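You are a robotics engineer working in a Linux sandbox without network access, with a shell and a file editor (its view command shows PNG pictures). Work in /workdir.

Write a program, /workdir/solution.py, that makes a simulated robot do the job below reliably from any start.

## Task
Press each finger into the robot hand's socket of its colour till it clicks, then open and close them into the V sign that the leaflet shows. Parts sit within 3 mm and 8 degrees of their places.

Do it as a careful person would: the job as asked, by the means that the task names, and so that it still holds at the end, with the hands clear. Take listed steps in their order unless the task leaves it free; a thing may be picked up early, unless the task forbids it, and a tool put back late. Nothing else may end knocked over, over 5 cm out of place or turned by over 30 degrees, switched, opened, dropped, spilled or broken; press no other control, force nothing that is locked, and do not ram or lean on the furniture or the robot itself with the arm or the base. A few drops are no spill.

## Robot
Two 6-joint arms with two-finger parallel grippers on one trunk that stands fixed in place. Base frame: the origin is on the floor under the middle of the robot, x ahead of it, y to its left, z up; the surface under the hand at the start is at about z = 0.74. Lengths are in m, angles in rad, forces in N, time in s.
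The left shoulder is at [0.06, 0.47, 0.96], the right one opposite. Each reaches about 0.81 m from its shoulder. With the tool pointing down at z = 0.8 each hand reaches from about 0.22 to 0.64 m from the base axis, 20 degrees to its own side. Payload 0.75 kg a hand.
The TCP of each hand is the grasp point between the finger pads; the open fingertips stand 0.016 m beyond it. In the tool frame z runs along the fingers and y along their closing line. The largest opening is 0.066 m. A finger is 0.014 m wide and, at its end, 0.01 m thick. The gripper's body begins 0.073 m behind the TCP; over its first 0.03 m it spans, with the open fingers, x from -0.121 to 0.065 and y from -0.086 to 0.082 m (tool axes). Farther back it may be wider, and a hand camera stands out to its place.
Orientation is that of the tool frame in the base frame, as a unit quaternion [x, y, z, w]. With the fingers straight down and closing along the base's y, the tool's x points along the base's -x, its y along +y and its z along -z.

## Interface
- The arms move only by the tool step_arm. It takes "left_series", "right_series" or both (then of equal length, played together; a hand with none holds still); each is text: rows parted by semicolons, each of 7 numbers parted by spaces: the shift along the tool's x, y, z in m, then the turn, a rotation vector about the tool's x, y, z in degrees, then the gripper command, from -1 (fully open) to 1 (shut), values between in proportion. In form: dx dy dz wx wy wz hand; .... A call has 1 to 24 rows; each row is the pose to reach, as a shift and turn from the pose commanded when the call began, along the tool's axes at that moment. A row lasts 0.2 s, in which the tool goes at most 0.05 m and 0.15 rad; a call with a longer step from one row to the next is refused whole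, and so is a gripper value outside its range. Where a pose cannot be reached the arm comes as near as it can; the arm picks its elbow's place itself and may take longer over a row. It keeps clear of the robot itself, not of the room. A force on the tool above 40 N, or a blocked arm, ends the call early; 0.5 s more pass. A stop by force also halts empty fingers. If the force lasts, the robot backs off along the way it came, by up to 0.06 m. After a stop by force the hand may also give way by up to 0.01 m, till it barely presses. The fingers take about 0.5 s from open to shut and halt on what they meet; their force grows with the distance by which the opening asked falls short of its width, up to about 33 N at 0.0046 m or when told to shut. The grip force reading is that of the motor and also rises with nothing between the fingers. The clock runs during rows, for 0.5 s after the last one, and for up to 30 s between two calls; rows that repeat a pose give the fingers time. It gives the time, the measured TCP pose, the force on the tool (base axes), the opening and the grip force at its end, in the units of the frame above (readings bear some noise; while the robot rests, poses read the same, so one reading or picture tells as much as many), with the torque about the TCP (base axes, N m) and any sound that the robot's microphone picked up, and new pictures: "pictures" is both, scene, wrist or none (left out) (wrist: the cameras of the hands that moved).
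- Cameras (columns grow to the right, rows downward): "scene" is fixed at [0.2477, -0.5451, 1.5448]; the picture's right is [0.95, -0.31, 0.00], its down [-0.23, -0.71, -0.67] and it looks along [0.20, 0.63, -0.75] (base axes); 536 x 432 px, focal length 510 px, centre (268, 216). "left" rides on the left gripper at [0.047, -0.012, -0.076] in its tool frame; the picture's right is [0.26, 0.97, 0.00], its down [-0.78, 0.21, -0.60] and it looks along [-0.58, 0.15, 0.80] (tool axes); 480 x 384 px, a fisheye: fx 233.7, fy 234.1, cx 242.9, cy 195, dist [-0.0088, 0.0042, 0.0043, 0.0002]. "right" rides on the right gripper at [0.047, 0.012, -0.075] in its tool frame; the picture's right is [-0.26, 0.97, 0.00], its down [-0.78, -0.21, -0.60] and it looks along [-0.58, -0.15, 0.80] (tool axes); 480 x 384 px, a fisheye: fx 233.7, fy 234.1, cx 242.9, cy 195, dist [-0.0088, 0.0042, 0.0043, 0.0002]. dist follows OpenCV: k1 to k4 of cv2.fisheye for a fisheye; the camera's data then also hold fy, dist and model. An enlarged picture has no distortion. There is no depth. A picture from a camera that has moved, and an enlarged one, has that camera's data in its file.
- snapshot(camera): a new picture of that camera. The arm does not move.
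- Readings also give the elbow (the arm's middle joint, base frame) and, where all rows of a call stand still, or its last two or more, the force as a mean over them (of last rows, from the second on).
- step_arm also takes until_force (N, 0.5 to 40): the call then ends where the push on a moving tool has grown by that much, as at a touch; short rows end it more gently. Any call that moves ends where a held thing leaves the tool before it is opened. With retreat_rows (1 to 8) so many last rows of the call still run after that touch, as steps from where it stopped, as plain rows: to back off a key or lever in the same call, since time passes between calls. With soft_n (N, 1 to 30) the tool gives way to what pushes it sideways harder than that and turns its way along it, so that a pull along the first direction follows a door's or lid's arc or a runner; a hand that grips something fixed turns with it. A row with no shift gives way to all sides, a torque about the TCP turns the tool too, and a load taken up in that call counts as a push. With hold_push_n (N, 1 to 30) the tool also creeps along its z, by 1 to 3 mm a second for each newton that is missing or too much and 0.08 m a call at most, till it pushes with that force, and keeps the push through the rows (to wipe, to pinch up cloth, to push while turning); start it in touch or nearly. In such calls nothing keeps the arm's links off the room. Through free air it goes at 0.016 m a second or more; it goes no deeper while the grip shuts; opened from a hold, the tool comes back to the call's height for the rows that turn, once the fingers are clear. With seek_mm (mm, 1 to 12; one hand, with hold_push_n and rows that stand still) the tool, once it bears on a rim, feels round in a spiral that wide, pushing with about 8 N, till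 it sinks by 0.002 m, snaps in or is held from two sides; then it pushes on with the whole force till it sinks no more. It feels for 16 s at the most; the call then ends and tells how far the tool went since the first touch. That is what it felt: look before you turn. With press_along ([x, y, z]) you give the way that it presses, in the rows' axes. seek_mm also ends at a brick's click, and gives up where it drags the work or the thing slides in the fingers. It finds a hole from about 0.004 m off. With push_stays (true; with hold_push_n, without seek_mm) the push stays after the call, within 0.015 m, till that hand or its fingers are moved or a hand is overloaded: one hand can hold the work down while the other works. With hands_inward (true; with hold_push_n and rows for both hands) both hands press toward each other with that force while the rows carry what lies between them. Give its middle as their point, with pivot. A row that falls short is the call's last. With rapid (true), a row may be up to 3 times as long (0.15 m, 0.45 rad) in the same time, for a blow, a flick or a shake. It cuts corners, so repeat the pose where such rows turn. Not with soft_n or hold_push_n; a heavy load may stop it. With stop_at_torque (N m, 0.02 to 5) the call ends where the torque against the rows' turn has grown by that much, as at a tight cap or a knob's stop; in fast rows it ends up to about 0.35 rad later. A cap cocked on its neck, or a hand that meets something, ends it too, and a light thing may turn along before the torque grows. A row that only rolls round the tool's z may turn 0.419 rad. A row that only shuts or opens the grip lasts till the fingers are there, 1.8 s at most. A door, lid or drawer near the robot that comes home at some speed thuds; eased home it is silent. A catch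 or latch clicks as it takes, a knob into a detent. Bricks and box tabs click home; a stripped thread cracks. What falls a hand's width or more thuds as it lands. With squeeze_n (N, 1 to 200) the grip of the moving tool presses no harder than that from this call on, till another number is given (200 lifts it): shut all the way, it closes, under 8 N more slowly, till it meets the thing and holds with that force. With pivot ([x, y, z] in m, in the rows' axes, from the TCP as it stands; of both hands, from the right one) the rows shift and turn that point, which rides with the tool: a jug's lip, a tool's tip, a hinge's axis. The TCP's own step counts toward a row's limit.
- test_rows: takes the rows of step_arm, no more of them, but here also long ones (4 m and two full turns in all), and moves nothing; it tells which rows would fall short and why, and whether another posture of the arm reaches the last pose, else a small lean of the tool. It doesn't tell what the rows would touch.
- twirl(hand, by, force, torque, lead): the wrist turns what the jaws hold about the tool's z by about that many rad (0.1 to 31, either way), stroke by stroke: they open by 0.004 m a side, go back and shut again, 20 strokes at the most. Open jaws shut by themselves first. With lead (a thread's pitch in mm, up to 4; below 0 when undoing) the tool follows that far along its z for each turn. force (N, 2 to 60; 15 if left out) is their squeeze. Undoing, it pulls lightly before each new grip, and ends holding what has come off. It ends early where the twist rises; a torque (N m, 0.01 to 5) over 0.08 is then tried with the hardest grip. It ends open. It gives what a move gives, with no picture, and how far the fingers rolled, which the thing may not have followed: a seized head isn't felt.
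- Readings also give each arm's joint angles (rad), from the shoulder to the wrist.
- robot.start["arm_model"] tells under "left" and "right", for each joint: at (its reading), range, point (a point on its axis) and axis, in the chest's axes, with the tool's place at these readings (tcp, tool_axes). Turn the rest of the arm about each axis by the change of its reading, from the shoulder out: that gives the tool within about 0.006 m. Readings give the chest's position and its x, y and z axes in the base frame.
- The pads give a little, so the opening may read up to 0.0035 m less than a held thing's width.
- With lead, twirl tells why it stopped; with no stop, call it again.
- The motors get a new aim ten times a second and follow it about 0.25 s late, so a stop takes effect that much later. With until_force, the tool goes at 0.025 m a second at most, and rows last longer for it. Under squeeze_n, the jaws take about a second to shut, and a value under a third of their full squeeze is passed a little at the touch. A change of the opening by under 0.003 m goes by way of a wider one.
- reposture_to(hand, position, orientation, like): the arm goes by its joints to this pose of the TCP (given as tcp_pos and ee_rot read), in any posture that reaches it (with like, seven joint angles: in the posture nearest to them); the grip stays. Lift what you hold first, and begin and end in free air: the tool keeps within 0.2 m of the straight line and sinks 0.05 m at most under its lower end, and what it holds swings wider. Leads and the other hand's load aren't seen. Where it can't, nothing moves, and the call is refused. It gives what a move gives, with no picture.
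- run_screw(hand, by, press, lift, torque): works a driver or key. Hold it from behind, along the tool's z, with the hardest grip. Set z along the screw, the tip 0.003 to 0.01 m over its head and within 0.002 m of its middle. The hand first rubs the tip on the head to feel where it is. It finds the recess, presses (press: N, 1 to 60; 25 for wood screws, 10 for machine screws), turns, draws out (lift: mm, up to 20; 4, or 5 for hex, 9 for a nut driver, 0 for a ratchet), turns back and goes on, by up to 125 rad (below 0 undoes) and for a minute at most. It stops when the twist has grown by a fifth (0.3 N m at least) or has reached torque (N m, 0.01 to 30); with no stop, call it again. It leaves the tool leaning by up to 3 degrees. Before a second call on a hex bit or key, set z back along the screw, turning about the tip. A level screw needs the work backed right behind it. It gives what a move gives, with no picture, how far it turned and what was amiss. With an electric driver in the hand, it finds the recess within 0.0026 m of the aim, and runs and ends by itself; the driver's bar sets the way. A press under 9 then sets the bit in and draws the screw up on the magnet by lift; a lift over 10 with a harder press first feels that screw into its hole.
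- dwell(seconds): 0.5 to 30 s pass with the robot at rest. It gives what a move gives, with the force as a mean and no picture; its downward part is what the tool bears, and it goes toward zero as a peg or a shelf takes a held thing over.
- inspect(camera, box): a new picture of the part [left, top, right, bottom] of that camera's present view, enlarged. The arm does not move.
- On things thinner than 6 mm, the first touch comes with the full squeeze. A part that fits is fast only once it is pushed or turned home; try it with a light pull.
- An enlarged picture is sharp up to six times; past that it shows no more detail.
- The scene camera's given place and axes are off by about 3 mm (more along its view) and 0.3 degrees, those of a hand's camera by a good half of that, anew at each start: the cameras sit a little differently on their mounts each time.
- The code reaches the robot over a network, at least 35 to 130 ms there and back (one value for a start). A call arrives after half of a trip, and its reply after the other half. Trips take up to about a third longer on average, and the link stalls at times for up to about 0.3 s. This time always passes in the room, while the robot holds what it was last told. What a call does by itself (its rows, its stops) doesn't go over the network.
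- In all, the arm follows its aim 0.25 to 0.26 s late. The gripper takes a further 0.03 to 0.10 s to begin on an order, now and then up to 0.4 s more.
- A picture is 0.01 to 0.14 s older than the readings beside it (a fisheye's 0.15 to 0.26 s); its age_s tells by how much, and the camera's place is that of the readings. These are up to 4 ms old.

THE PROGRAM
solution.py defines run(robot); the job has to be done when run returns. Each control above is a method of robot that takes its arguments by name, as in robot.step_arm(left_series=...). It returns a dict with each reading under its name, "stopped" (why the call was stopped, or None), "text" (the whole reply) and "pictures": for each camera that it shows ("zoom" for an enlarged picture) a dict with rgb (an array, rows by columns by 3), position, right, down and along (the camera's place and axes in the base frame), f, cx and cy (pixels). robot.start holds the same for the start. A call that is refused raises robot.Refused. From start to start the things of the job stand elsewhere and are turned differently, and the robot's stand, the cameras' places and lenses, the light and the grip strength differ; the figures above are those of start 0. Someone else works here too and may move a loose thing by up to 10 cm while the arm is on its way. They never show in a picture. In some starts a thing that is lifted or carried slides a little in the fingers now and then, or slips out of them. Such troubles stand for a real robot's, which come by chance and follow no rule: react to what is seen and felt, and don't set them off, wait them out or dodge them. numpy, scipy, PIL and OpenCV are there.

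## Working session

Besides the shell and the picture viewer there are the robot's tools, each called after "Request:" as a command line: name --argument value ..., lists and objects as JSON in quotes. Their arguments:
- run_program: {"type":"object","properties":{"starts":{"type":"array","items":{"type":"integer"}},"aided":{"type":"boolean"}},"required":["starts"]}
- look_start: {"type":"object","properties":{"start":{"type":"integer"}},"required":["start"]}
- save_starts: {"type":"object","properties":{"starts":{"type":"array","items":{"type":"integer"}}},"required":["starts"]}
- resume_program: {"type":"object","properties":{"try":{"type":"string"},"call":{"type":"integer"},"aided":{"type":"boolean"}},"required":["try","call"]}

Start 0 reads:
clock: 0.0
left_tcp_pos: [0.3755, 0.1839, 1.017]
left_ee_rot: [0.0, 1.0, 0.004, -0.004]
left_force: [-0.2, -0.8, 0.3]
left_moment: [0.02, 0.0, -0.01]
left_grip_width: 0.0661
left_finger_force: 0.1
left_joint angles: [0.737, 0.239, 0.0, 1.4, 0.0, 1.515, 0.735]
left_elbow: [0.1555, 0.3819, 1.2376]
right_tcp_pos: [0.3161, -0.1595, 1.0771]
right_ee_rot: [-0.001, 1.0, -0.004, -0.004]
right_force: [0.4, -0.6, -0.1]
right_moment: [0.0, 0.01, 0.0]
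right_grip_width: 0.0656
right_finger_force: 0.1
right_joint angles: [0.881, 0.159, 0.0, 1.312, 0.0, 1.682, 0.878]
right_elbow: [0.1298, -0.3886, 1.245]
chest position: [-0.0, 0.0002, 0.96]
chest axes: [[1.0, 0.0, 0.0], [0.0, 1.0, 0.0], [0.0, 0.0, 1.0]]
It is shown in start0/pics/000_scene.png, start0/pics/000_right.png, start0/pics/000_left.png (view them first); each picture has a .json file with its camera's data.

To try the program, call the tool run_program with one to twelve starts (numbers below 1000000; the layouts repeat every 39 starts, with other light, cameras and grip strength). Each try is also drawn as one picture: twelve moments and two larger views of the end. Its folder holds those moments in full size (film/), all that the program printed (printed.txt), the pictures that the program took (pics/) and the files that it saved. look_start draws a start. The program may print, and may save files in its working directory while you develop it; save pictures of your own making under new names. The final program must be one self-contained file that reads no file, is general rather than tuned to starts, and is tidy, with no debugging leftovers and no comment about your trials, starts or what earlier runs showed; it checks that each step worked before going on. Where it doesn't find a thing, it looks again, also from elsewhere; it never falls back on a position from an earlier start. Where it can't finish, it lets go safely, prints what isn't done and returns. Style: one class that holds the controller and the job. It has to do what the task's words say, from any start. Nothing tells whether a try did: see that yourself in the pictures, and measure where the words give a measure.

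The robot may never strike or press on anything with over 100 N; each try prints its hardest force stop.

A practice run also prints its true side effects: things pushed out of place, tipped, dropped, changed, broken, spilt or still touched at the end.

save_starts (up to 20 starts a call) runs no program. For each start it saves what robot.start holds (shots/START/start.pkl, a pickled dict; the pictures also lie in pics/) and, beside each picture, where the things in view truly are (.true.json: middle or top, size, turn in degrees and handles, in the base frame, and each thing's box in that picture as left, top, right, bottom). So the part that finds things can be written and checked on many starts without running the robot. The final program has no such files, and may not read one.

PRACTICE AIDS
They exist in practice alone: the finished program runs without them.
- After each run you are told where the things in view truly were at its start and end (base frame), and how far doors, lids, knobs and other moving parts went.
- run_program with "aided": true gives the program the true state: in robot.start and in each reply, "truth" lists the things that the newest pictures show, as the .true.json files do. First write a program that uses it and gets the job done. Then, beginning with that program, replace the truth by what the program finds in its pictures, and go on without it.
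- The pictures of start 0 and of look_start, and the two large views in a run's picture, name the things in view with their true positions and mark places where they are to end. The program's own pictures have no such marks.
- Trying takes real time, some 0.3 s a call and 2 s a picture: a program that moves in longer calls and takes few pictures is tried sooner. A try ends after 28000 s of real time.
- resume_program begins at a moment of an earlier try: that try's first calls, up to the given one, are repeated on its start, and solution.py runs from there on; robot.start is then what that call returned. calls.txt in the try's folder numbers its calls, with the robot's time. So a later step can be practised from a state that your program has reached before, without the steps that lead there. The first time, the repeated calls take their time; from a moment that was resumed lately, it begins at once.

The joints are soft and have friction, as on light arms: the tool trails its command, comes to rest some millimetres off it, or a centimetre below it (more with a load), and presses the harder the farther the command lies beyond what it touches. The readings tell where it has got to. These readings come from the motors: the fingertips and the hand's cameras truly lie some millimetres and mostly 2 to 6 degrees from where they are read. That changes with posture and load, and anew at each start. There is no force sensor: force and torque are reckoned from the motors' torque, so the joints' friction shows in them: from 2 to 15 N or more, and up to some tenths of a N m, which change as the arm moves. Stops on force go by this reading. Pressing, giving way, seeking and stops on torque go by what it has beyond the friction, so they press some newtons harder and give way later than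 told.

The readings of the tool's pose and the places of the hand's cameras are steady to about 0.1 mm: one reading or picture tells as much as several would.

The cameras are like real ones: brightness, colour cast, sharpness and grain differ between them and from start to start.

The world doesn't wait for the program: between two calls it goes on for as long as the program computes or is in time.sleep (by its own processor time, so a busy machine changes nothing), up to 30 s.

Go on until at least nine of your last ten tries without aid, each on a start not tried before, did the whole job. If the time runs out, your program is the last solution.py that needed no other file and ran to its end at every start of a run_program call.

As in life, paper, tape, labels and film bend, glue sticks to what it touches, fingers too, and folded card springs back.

```bash
cd /workdir; ls -laR . | head -50; cat start0/pics/*.json; nproc; free -g; python3 -V; python3 -c "import cv2, scipy, numpy; print(cv2.__version__, scipy.__version__, numpy.__version__)"; pip list 2>/dev/null
```

```text
.:
total 16
drwxr-xr-x  4 agent agent 4096 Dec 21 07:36 .
drwxr-xr-x 22 root  root  4096 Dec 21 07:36 ..
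drwxr-xr-x  2 agent agent 4096 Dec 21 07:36 pics
drwxr-xr-x  3 agent agent 4096 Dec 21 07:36 start0

./pics:
total 8
drwxr-xr-x 2 agent agent 4096 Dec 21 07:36 .
drwxr-xr-x 4 agent agent 4096 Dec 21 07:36 ..

./start0:
total 12
drwxr-xr-x 3 agent agent 4096 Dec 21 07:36 .
drwxr-xr-x 4 agent agent 4096 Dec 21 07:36 ..
drwxr-xr-x 2 agent agent 4096 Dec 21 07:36 pics

./start0/pics:
total 900
drwxr-xr-x 2 agent agent   4096 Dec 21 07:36 .
drwxr-xr-x 3 agent agent   4096 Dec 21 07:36 ..
-rw-r--r-- 1 agent agent    273 Jan  1  1970 000_left.json
-rw-r--r-- 1 agent agent 258342 Jan  1  1970 000_left.png
-rw-r--r-- 1 agent agent    276 Jan  1  1970 000_right.json
-rw-r--r-- 1 agent agent 269095 Jan  1  1970 000_right.png
-rw-r--r-- 1 agent agent    198 Jan  1  1970 000_scene.json
-rw-r--r-- 1 agent agent 366666 Jan  1  1970 000_scene.png
{"position": [0.3285, 0.1712, 1.0928], "right": [-0.2544, 0.967, 0.0096], "down": [0.7815, 0.1997, 0.5911], "along": [0.5697, 0.1579, -0.8066], "f": 233.7, "cx": 242.9, "cy": 195.0, "fy": 234.1, "dist": [-0.0088, 0.0042, 0.0043, 0.0002], "model": "fisheye", "age_s": 0.231}{"position": [0.2695, -0.1468, 1.1526], "right": [0.2547, 0.967, -0.0111], "down": [0.7799, -0.1987, 0.5935], "along": [0.5717, -0.1599, -0.8048], "f": 233.7, "cx": 242.9, "cy": 195.0, "fy": 234.1, "dist": [-0.0088, 0.0042, 0.0043, 0.0002], "model": "fisheye", "age_s": 0.217}{"position": [0.2477, -0.5451, 1.5448], "right": [0.9513, -0.3082, 0.0], "down": [-0.2301, -0.7103, -0.6653], "along": [0.205, 0.6329, -0.7466], "f": 509.5, "cx": 268.0, "cy": 216.0, "age_s": 0.085}2
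               total        used        free      shared  buff/cache   available
Mem:               3           0           3           0           0           3
Swap:              0           0           0
Python 3.13.15
4.12.0 1.16.1 2.3.5
```

View /workdir/start0/pics/000_scene.png

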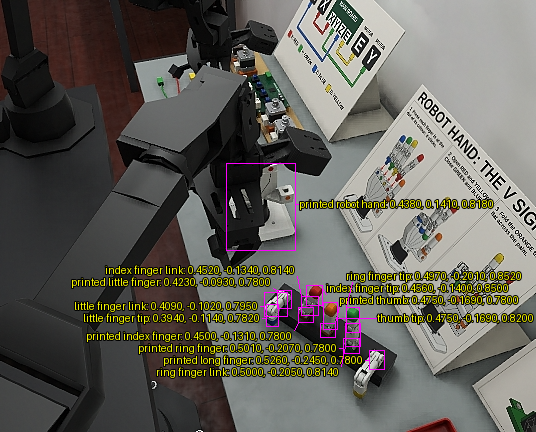

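View /workdir/start0/pics/000_right.png

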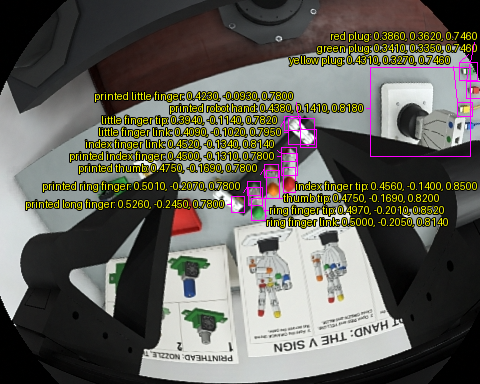

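View /workdir/start0/pics/000_left.png

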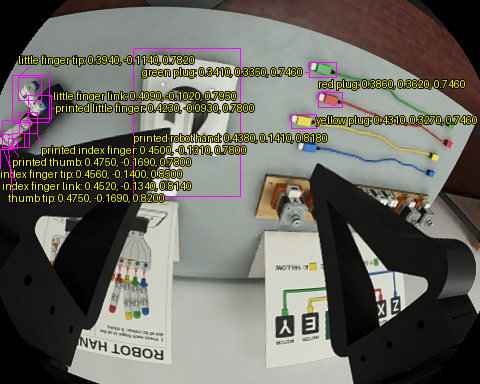

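Request:
save_starts --starts '[0,1,2,3,4,5,6,7,8,9,10,11,12,13,14,15,16,17,18,19]'

```text
shots/0: start.pkl, pics/000_scene.true.json, pics/000_right.true.json, pics/000_left.true.json
shots/1: start.pkl, pics/000_scene.true.json, pics/000_right.true.json, pics/000_left.true.json
shots/2: start.pkl, pics/000_scene.true.json, pics/000_right.true.json, pics/000_left.true.json
shots/3: start.pkl, pics/000_scene.true.json, pics/000_right.true.json, pics/000_left.true.json
shots/4: start.pkl, pics/000_scene.true.json, pics/000_right.true.json, pics/000_left.true.json
shots/5: start.pkl, pics/000_scene.true.json, pics/000_right.true.json, pics/000_left.true.json
shots/6: start.pkl, pics/000_scene.true.json, pics/000_right.true.json, pics/000_left.true.json
shots/7: start.pkl, pics/000_scene.true.json, pics/000_right.true.json, pics/000_left.true.json
shots/8: start.pkl, pics/000_scene.true.json, pics/000_right.true.json, pics/000_left.true.json
shots/9: start.pkl, pics/000_scene.true.json, pics/000_right.true.json, pics/000_left.true.json
shots/10: start.pkl, pics/000_scene.true.json, pics/000_right.true.json, pics/000_left.true.json
shots/11: start.pkl, pics/000_scene.true.json, pics/000_right.true.json, pics/000_left.true.json
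shots/12: start.pkl, pics/000_scene.true.json, pics/000_right.true.json, pics/000_left.true.json
shots/13: start.pkl, pics/000_scene.true.json, pics/000_right.true.json, pics/000_left.true.json
shots/14: start.pkl, pics/000_scene.true.json, pics/000_right.true.json, pics/000_left.true.json
shots/15: start.pkl, pics/000_scene.true.json, pics/000_right.true.json, pics/000_left.true.json
shots/16: start.pkl, pics/000_scene.true.json, pics/000_right.true.json, pics/000_left.true.json
shots/17: start.pkl, pics/000_scene.true.json, pics/000_right.true.json, pics/000_left.true.json
shots/18: start.pkl, pics/000_scene.true.json, pics/000_right.true.json, pics/000_left.true.json
shots/19: start.pkl, pics/000_scene.true.json, pics/000_right.true.json, pics/000_left.true.json
```

Request:
look_start --start 1

```text
clock: 0.0
left_tcp_pos: [0.3305, 0.1284, 1.0376]
left_ee_rot: [0.0, 1.0, 0.005, -0.004]
left_force: [1.0, -1.0, 0.2]
left_moment: [0.02, 0.02, 0.0]
left_grip_width: 0.066
left_finger_force: 0.0
left_joint angles: [0.901, 0.274, 0.0, 1.281, 0.0, 1.6, 0.901]
left_elbow: [0.1464, 0.3622, 1.2321]
right_tcp_pos: [0.3597, -0.2138, 1.0399]
right_ee_rot: [0.0, 1.0, -0.004, -0.004]
right_force: [-0.6, -0.1, -0.9]
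right_moment: [0.06, -0.01, -0.02]
right_grip_width: 0.0658
right_finger_force: 0.1
right_joint angles: [0.707, 0.127, 0.0, 1.478, 0.0, 1.55, 0.707]
right_elbow: [0.1352, -0.4063, 1.2478]
chest position: [0.0, -0.0, 0.96]
chest axes: [[1.0, 0.0, 0.0], [0.0, 1.0, 0.0], [0.0, 0.0, 1.0]]
pictures: runs/002_start1/pics/000_scene.png, runs/002_start1/pics/000_right.png, runs/002_start1/pics/000_left.png
```

```bash
cd /workdir; ls -R shots/0; python3 - <<'E'
import pickle, json
d=pickle.load(open('shots/0/start.pkl','rb'))
for k,v in d.items():
    if k=='pictures':
        for c,p in v.items(): print(c,{a:(b.shape if a=='rgb' else b) for a,b in p.items()})
    else: print(k,':',v)
for c in ['scene','left','right']:
    print(c)
    j=json.load(open(f'shots/0/pics/000_{c}.true.json'))
    print(json.dumps(j)[:6000])
E
```

```text
shots/0:
pics
start.pkl

shots/0/pics:
000_left.json
000_left.png
000_left.true.json
000_right.json
000_right.png
000_right.true.json
000_scene.json
000_scene.png
000_scene.true.json
stopped : None
text : clock: 0.0
left_tcp_pos: [0.3755, 0.1839, 1.017]
left_ee_rot: [0.0, 1.0, 0.004, -0.004]
left_force: [-0.2, -0.8, 0.3]
left_moment: [0.02, 0.0, -0.01]
left_grip_width: 0.0661
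left_finger_force: 0.1
left_joint angles: [0.737, 0.239, 0.0, 1.4, 0.0, 1.515, 0.735]
left_elbow: [0.1555, 0.3819, 1.2376]
right_tcp_pos: [0.3161, -0.1595, 1.0771]
right_ee_rot: [-0.001, 1.0, -0.004, -0.004]
right_force: [0.4, -0.6, -0.1]
right_moment: [0.0, 0.01, 0.0]
right_grip_width: 0.0656
right_finger_force: 0.1
right_joint angles: [0.881, 0.159, 0.0, 1.312, 0.0, 1.682, 0.878]
right_elbow: [0.1298, -0.3886, 1.245]
chest position: [-0.0, 0.0002, 0.96]
chest axes: [[1.0, 0.0, 0.0], [0.0, 1.0, 0.0], [0.0, 0.0, 1.0]]
clock : 0.0
left_tcp_pos : [0.3755, 0.1839, 1.017]
left_ee_rot : [0.0, 1.0, 0.004, -0.004]
left_force : [-0.2, -0.8, 0.3]
left_moment : [0.02, 0.0, -0.01]
left_grip_width : 0.0661
left_finger_force : 0.1
left_joint angles : [0.737, 0.239, 0.0, 1.4, 0.0, 1.515, 0.735]
left_elbow : [0.1555, 0.3819, 1.2376]
right_tcp_pos : [0.3161, -0.1595, 1.0771]
right_ee_rot : [-0.001, 1.0, -0.004, -0.004]
right_force : [0.4, -0.6, -0.1]
right_moment : [0.0, 0.01, 0.0]
right_grip_width : 0.0656
right_finger_force : 0.1
right_joint angles : [0.881, 0.159, 0.0, 1.312, 0.0, 1.682, 0.878]
right_elbow : [0.1298, -0.3886, 1.245]
chest position : [-0.0, 0.0002, 0.96]
chest axes : [[1.0, 0.0, 0.0], [0.0, 1.0, 0.0], [0.0, 0.0, 1.0]]
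scene {'position': array([ 0.2477, -0.5451,  1.5448]), 'right': array([ 0.9513, -0.3082,  0.    ]), 'down': array([-0.2301, -0.7103, -0.6653]), 'along': array([ 0.205 ,  0.6329, -0.7466]), 'f': 509.5, 'cx': 268.0, 'cy': 216.0, 'age_s': 0.085, 'rgb': (432, 536, 3)}
right {'position': array([ 0.2695, -0.1468,  1.1526]), 'right': array([ 0.2547,  0.967 , -0.0111]), 'down': array([ 0.7799, -0.1987,  0.5935]), 'along': array([ 0.5717, -0.1599, -0.8048]), 'f': 233.7, 'cx': 242.9, 'cy': 195.0, 'fy': 234.1, 'dist': array([-0.0088,  0.0042,  0.0043,  0.0002]), 'model': 'fisheye', 'age_s': 0.217, 'rgb': (384, 480, 3)}
left {'position': array([0.3285, 0.1712, 1.0928]), 'right': array([-0.2544,  0.967 ,  0.0096]), 'down': array([0.7815, 0.1997, 0.5911]), 'along': array([ 0.5697,  0.1579, -0.8066]), 'f': 233.7, 'cx': 242.9, 'cy': 195.0, 'fy': 234.1, 'dist': array([-0.0088,  0.0042,  0.0043,  0.0002]), 'model': 'fisheye', 'age_s': 0.231, 'rgb': (384, 480, 3)}
arm_model : {'left': {'at': [0.73618, 0.23981, 0.0, 1.39923, 0.0007, 1.51564, 0.73461], 'range': [[-3.05433, 3.05433], [-1.81514, 1.22173], [0.0, 0.0], [0.03491, 3.10669], [-3.05433, 3.05433], [-1.8326, 2.19911], [-3.05433, 3.05433]], 'point': [[0.06, 0.47, -0.048], [0.06, 0.47, 0.0], [0.06, 0.47, 0.0], [0.1557, 0.3833, 0.2773], [0.3035, 0.2493, 0.2637], [0.3774, 0.1823, 0.2568], [0.3764, 0.1832, 0.1521]], 'axis': [[0.0, 0.0, -1.0], [0.6715, 0.741, 0.0], [0.0, 0.0, 0.0], [0.6715, 0.741, 0.0], [-0.7393, 0.6699, 0.0681], [0.6714, 0.7411, -0.0007], [0.0101, -0.0082, 0.9999]], 'slides': [False, False, False, False, False, False, False], 'tcp': [0.3755, 0.184, 0.0571], 'tool_axes': [[-1.0, 0.0008, 0.0093], [0.0009, 1.0, 0.0082], [-0.0093, 0.0082, -0.9999]]}, 'right': {'at': [0.88069, 0.15865, 0.0, 1.31231, 0.00035, 1.68215, 0.87825],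 'range': [[-3.05433, 3.05433], [-1.81514, 1.22173], [0.0, 0.0], [0.03491, 3.10669], [-3.05433, 3.05433], [-1.8326, 2.19911], [-3.05433, 3.05433]], 'point': [[0.06, -0.47, -0.0481], [0.06, -0.47, 0.0], [0.06, -0.47, 0.0], [0.1276, -0.3881, 0.2868], [0.2543, -0.2346, 0.3067], [0.3176, -0.1579, 0.3167], [0.3168, -0.1588, 0.212]], 'axis': [[0.0, 0.0, 1.0], [-0.7712, 0.6366, 0.0], [0.0, 0.0, 0.0], [-0.7712, 0.6366, 0.0], [0.6334, 0.7674, 0.0996], [-0.7712, 0.6366, 0.0004], [-0.0076, -0.0086, -0.9999]], 'slides': [False, False, False, False, False, False, False], 'tcp': [0.3162, -0.1596, 0.117], 'tool_axes': [[-1.0, -0.0017, 0.0069], [-0.0018, 1.0, -0.0086], [-0.0069, -0.0086, -0.9999]]}}
scene
{"time_s": 0.0, "things": [{"name": "printed robot hand", "centre": [0.438, 0.141, 0.818], "size": [0.152, 0.136, 0.156], "yaw": -3.0, "tilt": 0, "foot_top_z": [0.74, 0.896], "box": [226, 163, 295, 250]}, {"name": "printed index finger", "centre": [0.45, -0.131, 0.78], "size": [0.019, 0.018, 0.036], "yaw": -56.0, "tilt": 0, "foot_top_z": [0.762, 0.798], "box": [298, 307, 313, 322]}, {"name": "printed long finger", "centre": [0.526, -0.245, 0.78], "size": [0.019, 0.018, 0.036], "yaw": -56.0, "tilt": 3, "foot_top_z": [0.762, 0.799], "box": [369, 350, 384, 369]}, {"name": "printed ring finger", "centre": [0.501, -0.207, 0.78], "size": [0.019, 0.018, 0.036], "yaw": -56.0, "tilt": 0, "foot_top_z": [0.762, 0.798], "box": [343, 338, 359, 353]}, {"name": "printed little finger", "centre": [0.423, -0.093, 0.78], "size": [0.019, 0.018, 0.036], "yaw": -56.0, "tilt": 3, "foot_top_z": [0.762, 0.799], "box": [277, 290, 291, 308]}, {"name": "printed thumb", "centre": [0.475, -0.169, 0.78], "size": [0.018, 0.019, 0.036], "yaw": -56.0, "tilt": 0, "foot_top_z": [0.762, 0.798], "box": [320, 323, 335, 337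]}, {"name": "index finger tip", "centre": [0.456, -0.14, 0.85], "moves": "turns", "axis": [0.55, -0.81, -0.21], "pivot": [0.454, -0.137, 0.833], "now": 0.0, "shut_open": [0.0, 95.0], "box": [306, 285, 322, 305]}, {"name": "ring finger tip", "centre": [0.497, -0.201, 0.852], "moves": "turns", "axis": [0.55, -0.82, 0.12], "pivot": [0.498, -0.203, 0.835], "now": 0.0, "shut_open": [0.0, 95.0], "box": [346, 307, 359, 332]}, {"name": "index finger link", "centre": [0.452, -0.134, 0.814], "moves": "turns", "axis": [0.55, -0.81, -0.21], "pivot": [0.45, -0.131, 0.794], "now": 0.0, "shut_open": [0.0, 95.0], "box": [301, 296, 318, 315]}, {"name": "thumb tip", "centre": [0.475, -0.169, 0.82], "moves": "turns", "axis": [-0.83, -0.56, 0.0], "pivot": [0.475, -0.169, 0.794], "now": 0.0, "shut_open": [0.0, 95.0], "box": [323, 302, 337, 329]}, {"name": "little finger link", "centre": [0.409, -0.102, 0.795], "moves": "turns", "axis": [0.55, -0.83, 0.14], "pivot": [0.423, -0.093, 0.794], "now": 85.0, "shut_open": [0.0, 95.0], "box": [264, 292, 287, 316]}, {"name": "yellow plug", "centre": [0.431, 0.327, 0.746], "size": [0.015, 0.013, 0.041], "yaw": 180.0, "tilt": 90, "foot_top_z": [0.74, 0.753]}, {"name": "green plug", "centre": [0.341, 0.335, 0.746], "size": [0.015, 0.013, 0.041], "yaw": 180.0, "tilt": 90, "foot_top_z": [0.74, 0.753]}, {"name": "little finger tip", "centre": [0.394, -0.114, 0.782], "moves": "turns", "axis": [0.55, -0.83, 0.14], "pivot": [0.394, -0.112, 0.796], "now": 85.0, "shut_open": [0.0, 95.0], "box": [266, 304, 278, 326]}, {"name": "red plug", "centre": [0.386, 0.362, 0.746], "size": [0.015, 0.013, 0.041], "yaw": 180.0, "tilt": 90, "foot_top_z": [0.74, 0.753]}, {"name": "ring finger link", "centre": [0.5, -0.205, 0.814], "moves": "turns", "axis": [0.55, -0.82, 0.12],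 "pivot": [0.501, -0.207, 0.794], "now": 0.0, "shut_open": [0.0, 95.0], "box": [345, 323, 360, 346]}]}
left
{"time_s": 0.0, "things": [{"name": "printed robot hand", "centre": [0.438, 0.141, 0.818], "size": [0.152, 0.136, 0.156], "yaw": -3.0, "tilt": 0, "foot_top_z": [0.74, 0.896], "box": [133, 48, 240, 196]}, {"name": "printed index finger", "centre": [0.45, -0.131, 0.78], "size": [0.019, 0.018, 0.036], "yaw": -56.0, "tilt": 0, "foot_top_z": [0.762, 0.798], "box": [19, 112, 37, 133]}, {"name": "printed long finger", "centre": [0.526, -0.245, 0.78], "size": [0.019, 0.018, 0.036], "yaw": -56.0, "tilt": 3, "foot_top_z": [0.762, 0.799]}, {"name": "printed ring finger", "centre": [0.501, -0.207, 0.78], "size": [0.019, 0.018, 0.036], "yaw": -56.0, "tilt": 0, "foot_top_z": [0.762, 0.798]}, {"name": "printed little finger", "centre": [0.423, -0.093, 0.78], "size": [0.019, 0.018, 0.036], "yaw": -56.0, "tilt": 3, "foot_top_z": [0.762, 0.799], "box": [28, 95, 51, 118]}, {"name": "printed thumb", "centre": [0.475, -0.169, 0.78], "size": [0.018, 0.019, 0.036], "yaw": -56.0, "tilt": 0, "foot_top_z": [0.762, 0.798], "box": [12, 133, 24, 147]}, {"name": "index finger tip", "centre": [0.456, -0.14, 0.85], "moves": "turns", "axis": [0.55, -0.81, -0.21], "pivot": [0.454, -0.137, 0.833], "now": 0.0, "shut_open": [0.0, 95.0], "box": [-11, 134, 12, 149]}, {"name": "ring finger tip", "centre": [0.497, -0.201, 0.852], "moves": "turns", "axis": [0.55, -0.82, 0.12], "pivot": [0.498, -0.203, 0.835], "now": 0.0, "shut_open": [0.0, 95.0]}, {"name": "index finger link", "centre": [0.452, -0.134, 0.814], "moves": "turns", "axis": [0.55, -0.81, -0.21], "pivot": [0.45, -0.131, 0.794], "now": 0.0, "shut_open": [0.0, 95.0], "box": [2, 120, 29, 147]}, {"name": "thumb tip", "centre": [0.475, -0.169, 0.82],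 "moves": "turns", "axis": [-0.83, -0.56, 0.0], "pivot": [0.475, -0.169, 0.794], "now": 0.0, "shut_open": [0.0, 95.0], "box": [8, 138, 17, 148]}, {"name": "little finger link", "centre": [0.409, -0.102, 0.795], "moves": "turns", "axis": [0.55, -0.83, 0.14], "pivot": [0.423, -0.093, 0.794], "now": 85.0, "shut_open": [0.0, 95.0], "box": [12, 75, 49, 122]}, {"name": "yellow plug", "centre": [0.431, 0.327, 0.746], "size": [0.015, 0.013, 0.041], "yaw": 180.0, "tilt": 90, "foot_top_z": [0.74, 0.753], "box": [291, 114, 316, 128]}, {"name": "green plug", "centre": [0.341, 0.335, 0.746], "size": [0.015, 0.013, 0.041], "yaw": 180.0, "tilt": 90, "foot_top_z": [0.74, 0.753], "box": [309, 62, 336, 77]}, {"name": "little finger tip", "centre": [0.394, -0.114, 0.782], "moves": "turns", "axis": [0.55, -0.83, 0.14], "pivot": [0.394, -0.112, 0.796], "now": 85.0, "shut_open": [0.0, 95.0], "box": [18, 77, 41, 100]}, {"name": "red plug", "centre": [0.386, 0.362, 0.746], "size": [0.015, 0.013, 0.041], "yaw": 180.0, "tilt": 90, "foot_top_z": [0.74, 0.753], "box": [318, 92, 342, 107]}, {"name": "ring finger link", "centre": [0.5, -0.205, 0.814], "moves": "turns", "axis": [0.55, -0.82, 0.12], "pivot": [0.501, -0.207, 0.794], "now": 0.0, "shut_open": [0.0, 95.0]}]}
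right
{"time_s": 0.0, "things": [{"name": "printed robot hand", "centre": [0.438, 0.141, 0.818], "size": [0.152, 0.136, 0.156], "yaw": -3.0, "tilt": 0, "foot_top_z": [0.74, 0.896], "box": [370, 67, 470, 156]}, {"name": "printed index finger", "centre": [0.45, -0.131, 0.78], "size": [0.019, 0.018, 0.036], "yaw": -56.0, "tilt": 0, "foot_top_z": [0.762, 0.798], "box": [281, 147, 296, 161]}, {"name": "printed long finger", "centre": [0.526, -0.245, 0.78], "size": [0.019, 0.018, 0.036], "yaw": -56.0, "tilt": 3, "foot_top_z": [0.762, 0.799], "box": [231, 196, 244, 212]}, {"name": "printed ring finger", "centre": [0.501, -0.207, 0.78], "size": [0.019, 0.018, 0.036], "yaw": -56.0, "tilt": 0, "foot_top_z": [0.762, 0.798], "box": [247, 181, 260, 195]}, {"name": "printed little finger", "centre": [0.423, -0.093, 0.78], "size": [0.019, 0.018, 0.036], "yaw": -56.0, "tilt": 3, "foot_top_z": [0.762, 0.799], "box": [300, 129, 316, 147]}, {"name": "printed thumb", "centre": [0.475, -0.169, 0.78], "size": [0.018, 0.019, 0.036], "yaw": -56.0, "tilt": 0, "foot_top_z": [0.762, 0.798], "box": [264, 164, 278, 177]}, {"name": "index finger tip", "centre": [0.456, -0.14, 0.85], "moves": "turns", "axis": [0.55, -0.81, -0.21], "pivot": [0.454, -0.137, 0.833], "now": 0.0, "shut_open": [0.0, 95.0], "box": [283, 167, 295, 192]}, {"name": "ring finger tip", "centre": [0.497, -0.201, 0.852], "moves": "turns", "axis": [0.55, -0.82, 0.12], "pivot": [0.498, -0.203, 0.835], "now": 0.0, "shut_open": [0.0, 95.0], "box": [251, 198, 265, 220]}, {"name": "index finger link", "centre": [0.452, -0.134, 0.814], "moves": "turns", "axis": [0.55, -0.81, -0.21], "pivot": [0.45, -0.131, 0.794], "now": 0.0, "shut_open": [0.0, 95.0], "box": [281, 153, 297, 175]}, {"name": "thumb tip", "centre": [0.475, -0.169, 0.82], "moves":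 "turns", "axis": [-0.83, -0.56, 0.0], "pivot": [0.475, -0.169, 0.794], "now": 0.0, "shut_open": [0.0, 95.0], "box": [266, 170, 279, 198]}, {"name": "little finger link", "centre": [0.409, -0.102, 0.795], "moves": "turns", "axis": [0.55, -0.83, 0.14], "pivot": [0.423, -0.093, 0.794], "now": 85.0, "shut_open": [0.0, 95.0], "box": [288, 118, 314, 144]}, {"name": "yellow plug", "centre": [0.431, 0.327, 0.746], "size": [0.015, 0.013, 0.041], "yaw": 180.0, "tilt": 90, "foot_top_z": [0.74, 0.753], "box": [457, 102, 472, 116]}, {"name": "green plug", "centre": [0.341, 0.335, 0.746], "size": [0.015, 0.013, 0.041], "yaw": 180.0, "tilt": 90, "foot_top_z": [0.74, 0.753], "box": [459, 62, 477, 80]}, {"name": "little finger tip", "centre": [0.394, -0.114, 0.782], "moves": "turns", "axis": [0.55, -0.83, 0.14], "pivot": [0.394, -0.112, 0.796], "now": 85.0, "shut_open": [0.0, 95.0], "box": [284, 116, 300, 130]}, {"name": "red plug", "centre": [0.386, 0.362, 0.746], "size": [0.015, 0.013, 0.041], "yaw": 180.0, "tilt": 90, "foot_top_z": [0.74, 0.753], "box": [466, 81, 482, 98]}, {"name": "ring finger link", "centre": [0.5, -0.205, 0.814], "moves": "turns", "axis": [0.55, -0.82, 0.12], "pivot": [0.501, -0.207, 0.794], "now": 0.0, "shut_open": [0.0, 95.0], "box": [248, 187, 262, 205]}]}
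```

Request:
save_starts --starts '[20,21,22,23,24,25,26,27,28,29,30,31,32,33,34,35,36,37,38,39]'

```text
shots/20: start.pkl, pics/000_scene.true.json, pics/000_right.true.json, pics/000_left.true.json
shots/21: start.pkl, pics/000_scene.true.json, pics/000_right.true.json, pics/000_left.true.json
shots/22: start.pkl, pics/000_scene.true.json, pics/000_right.true.json, pics/000_left.true.json
shots/23: start.pkl, pics/000_scene.true.json, pics/000_right.true.json, pics/000_left.true.json
shots/24: start.pkl, pics/000_scene.true.json, pics/000_right.true.json, pics/000_left.true.json
shots/25: start.pkl, pics/000_scene.true.json, pics/000_right.true.json, pics/000_left.true.json
shots/26: start.pkl, pics/000_scene.true.json, pics/000_right.true.json, pics/000_left.true.json
shots/27: start.pkl, pics/000_scene.true.json, pics/000_right.true.json, pics/000_left.true.json
shots/28: start.pkl, pics/000_scene.true.json, pics/000_right.true.json, pics/000_left.true.json
shots/29: start.pkl, pics/000_scene.true.json, pics/000_right.true.json, pics/000_left.true.json
shots/30: start.pkl, pics/000_scene.true.json, pics/000_right.true.json, pics/000_left.true.json
shots/31: start.pkl, pics/000_scene.true.json, pics/000_right.true.json, pics/000_left.true.json
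shots/32: start.pkl, pics/000_scene.true.json, pics/000_right.true.json, pics/000_left.true.json
shots/33: start.pkl, pics/000_scene.true.json, pics/000_right.true.json, pics/000_left.true.json
shots/34: start.pkl, pics/000_scene.true.json, pics/000_right.true.json, pics/000_left.true.json
shots/35: start.pkl, pics/000_scene.true.json, pics/000_right.true.json, pics/000_left.true.json
shots/36: start.pkl, pics/000_scene.true.json, pics/000_right.true.json, pics/000_left.true.json
shots/37: start.pkl, pics/000_scene.true.json, pics/000_right.true.json, pics/000_left.true.json
shots/38: start.pkl, pics/000_scene.true.json, pics/000_right.true.json, pics/000_left.true.json
shots/39: start.pkl, pics/000_scene.true.json, pics/000_right.true.json, pics/000_left.true.json
```

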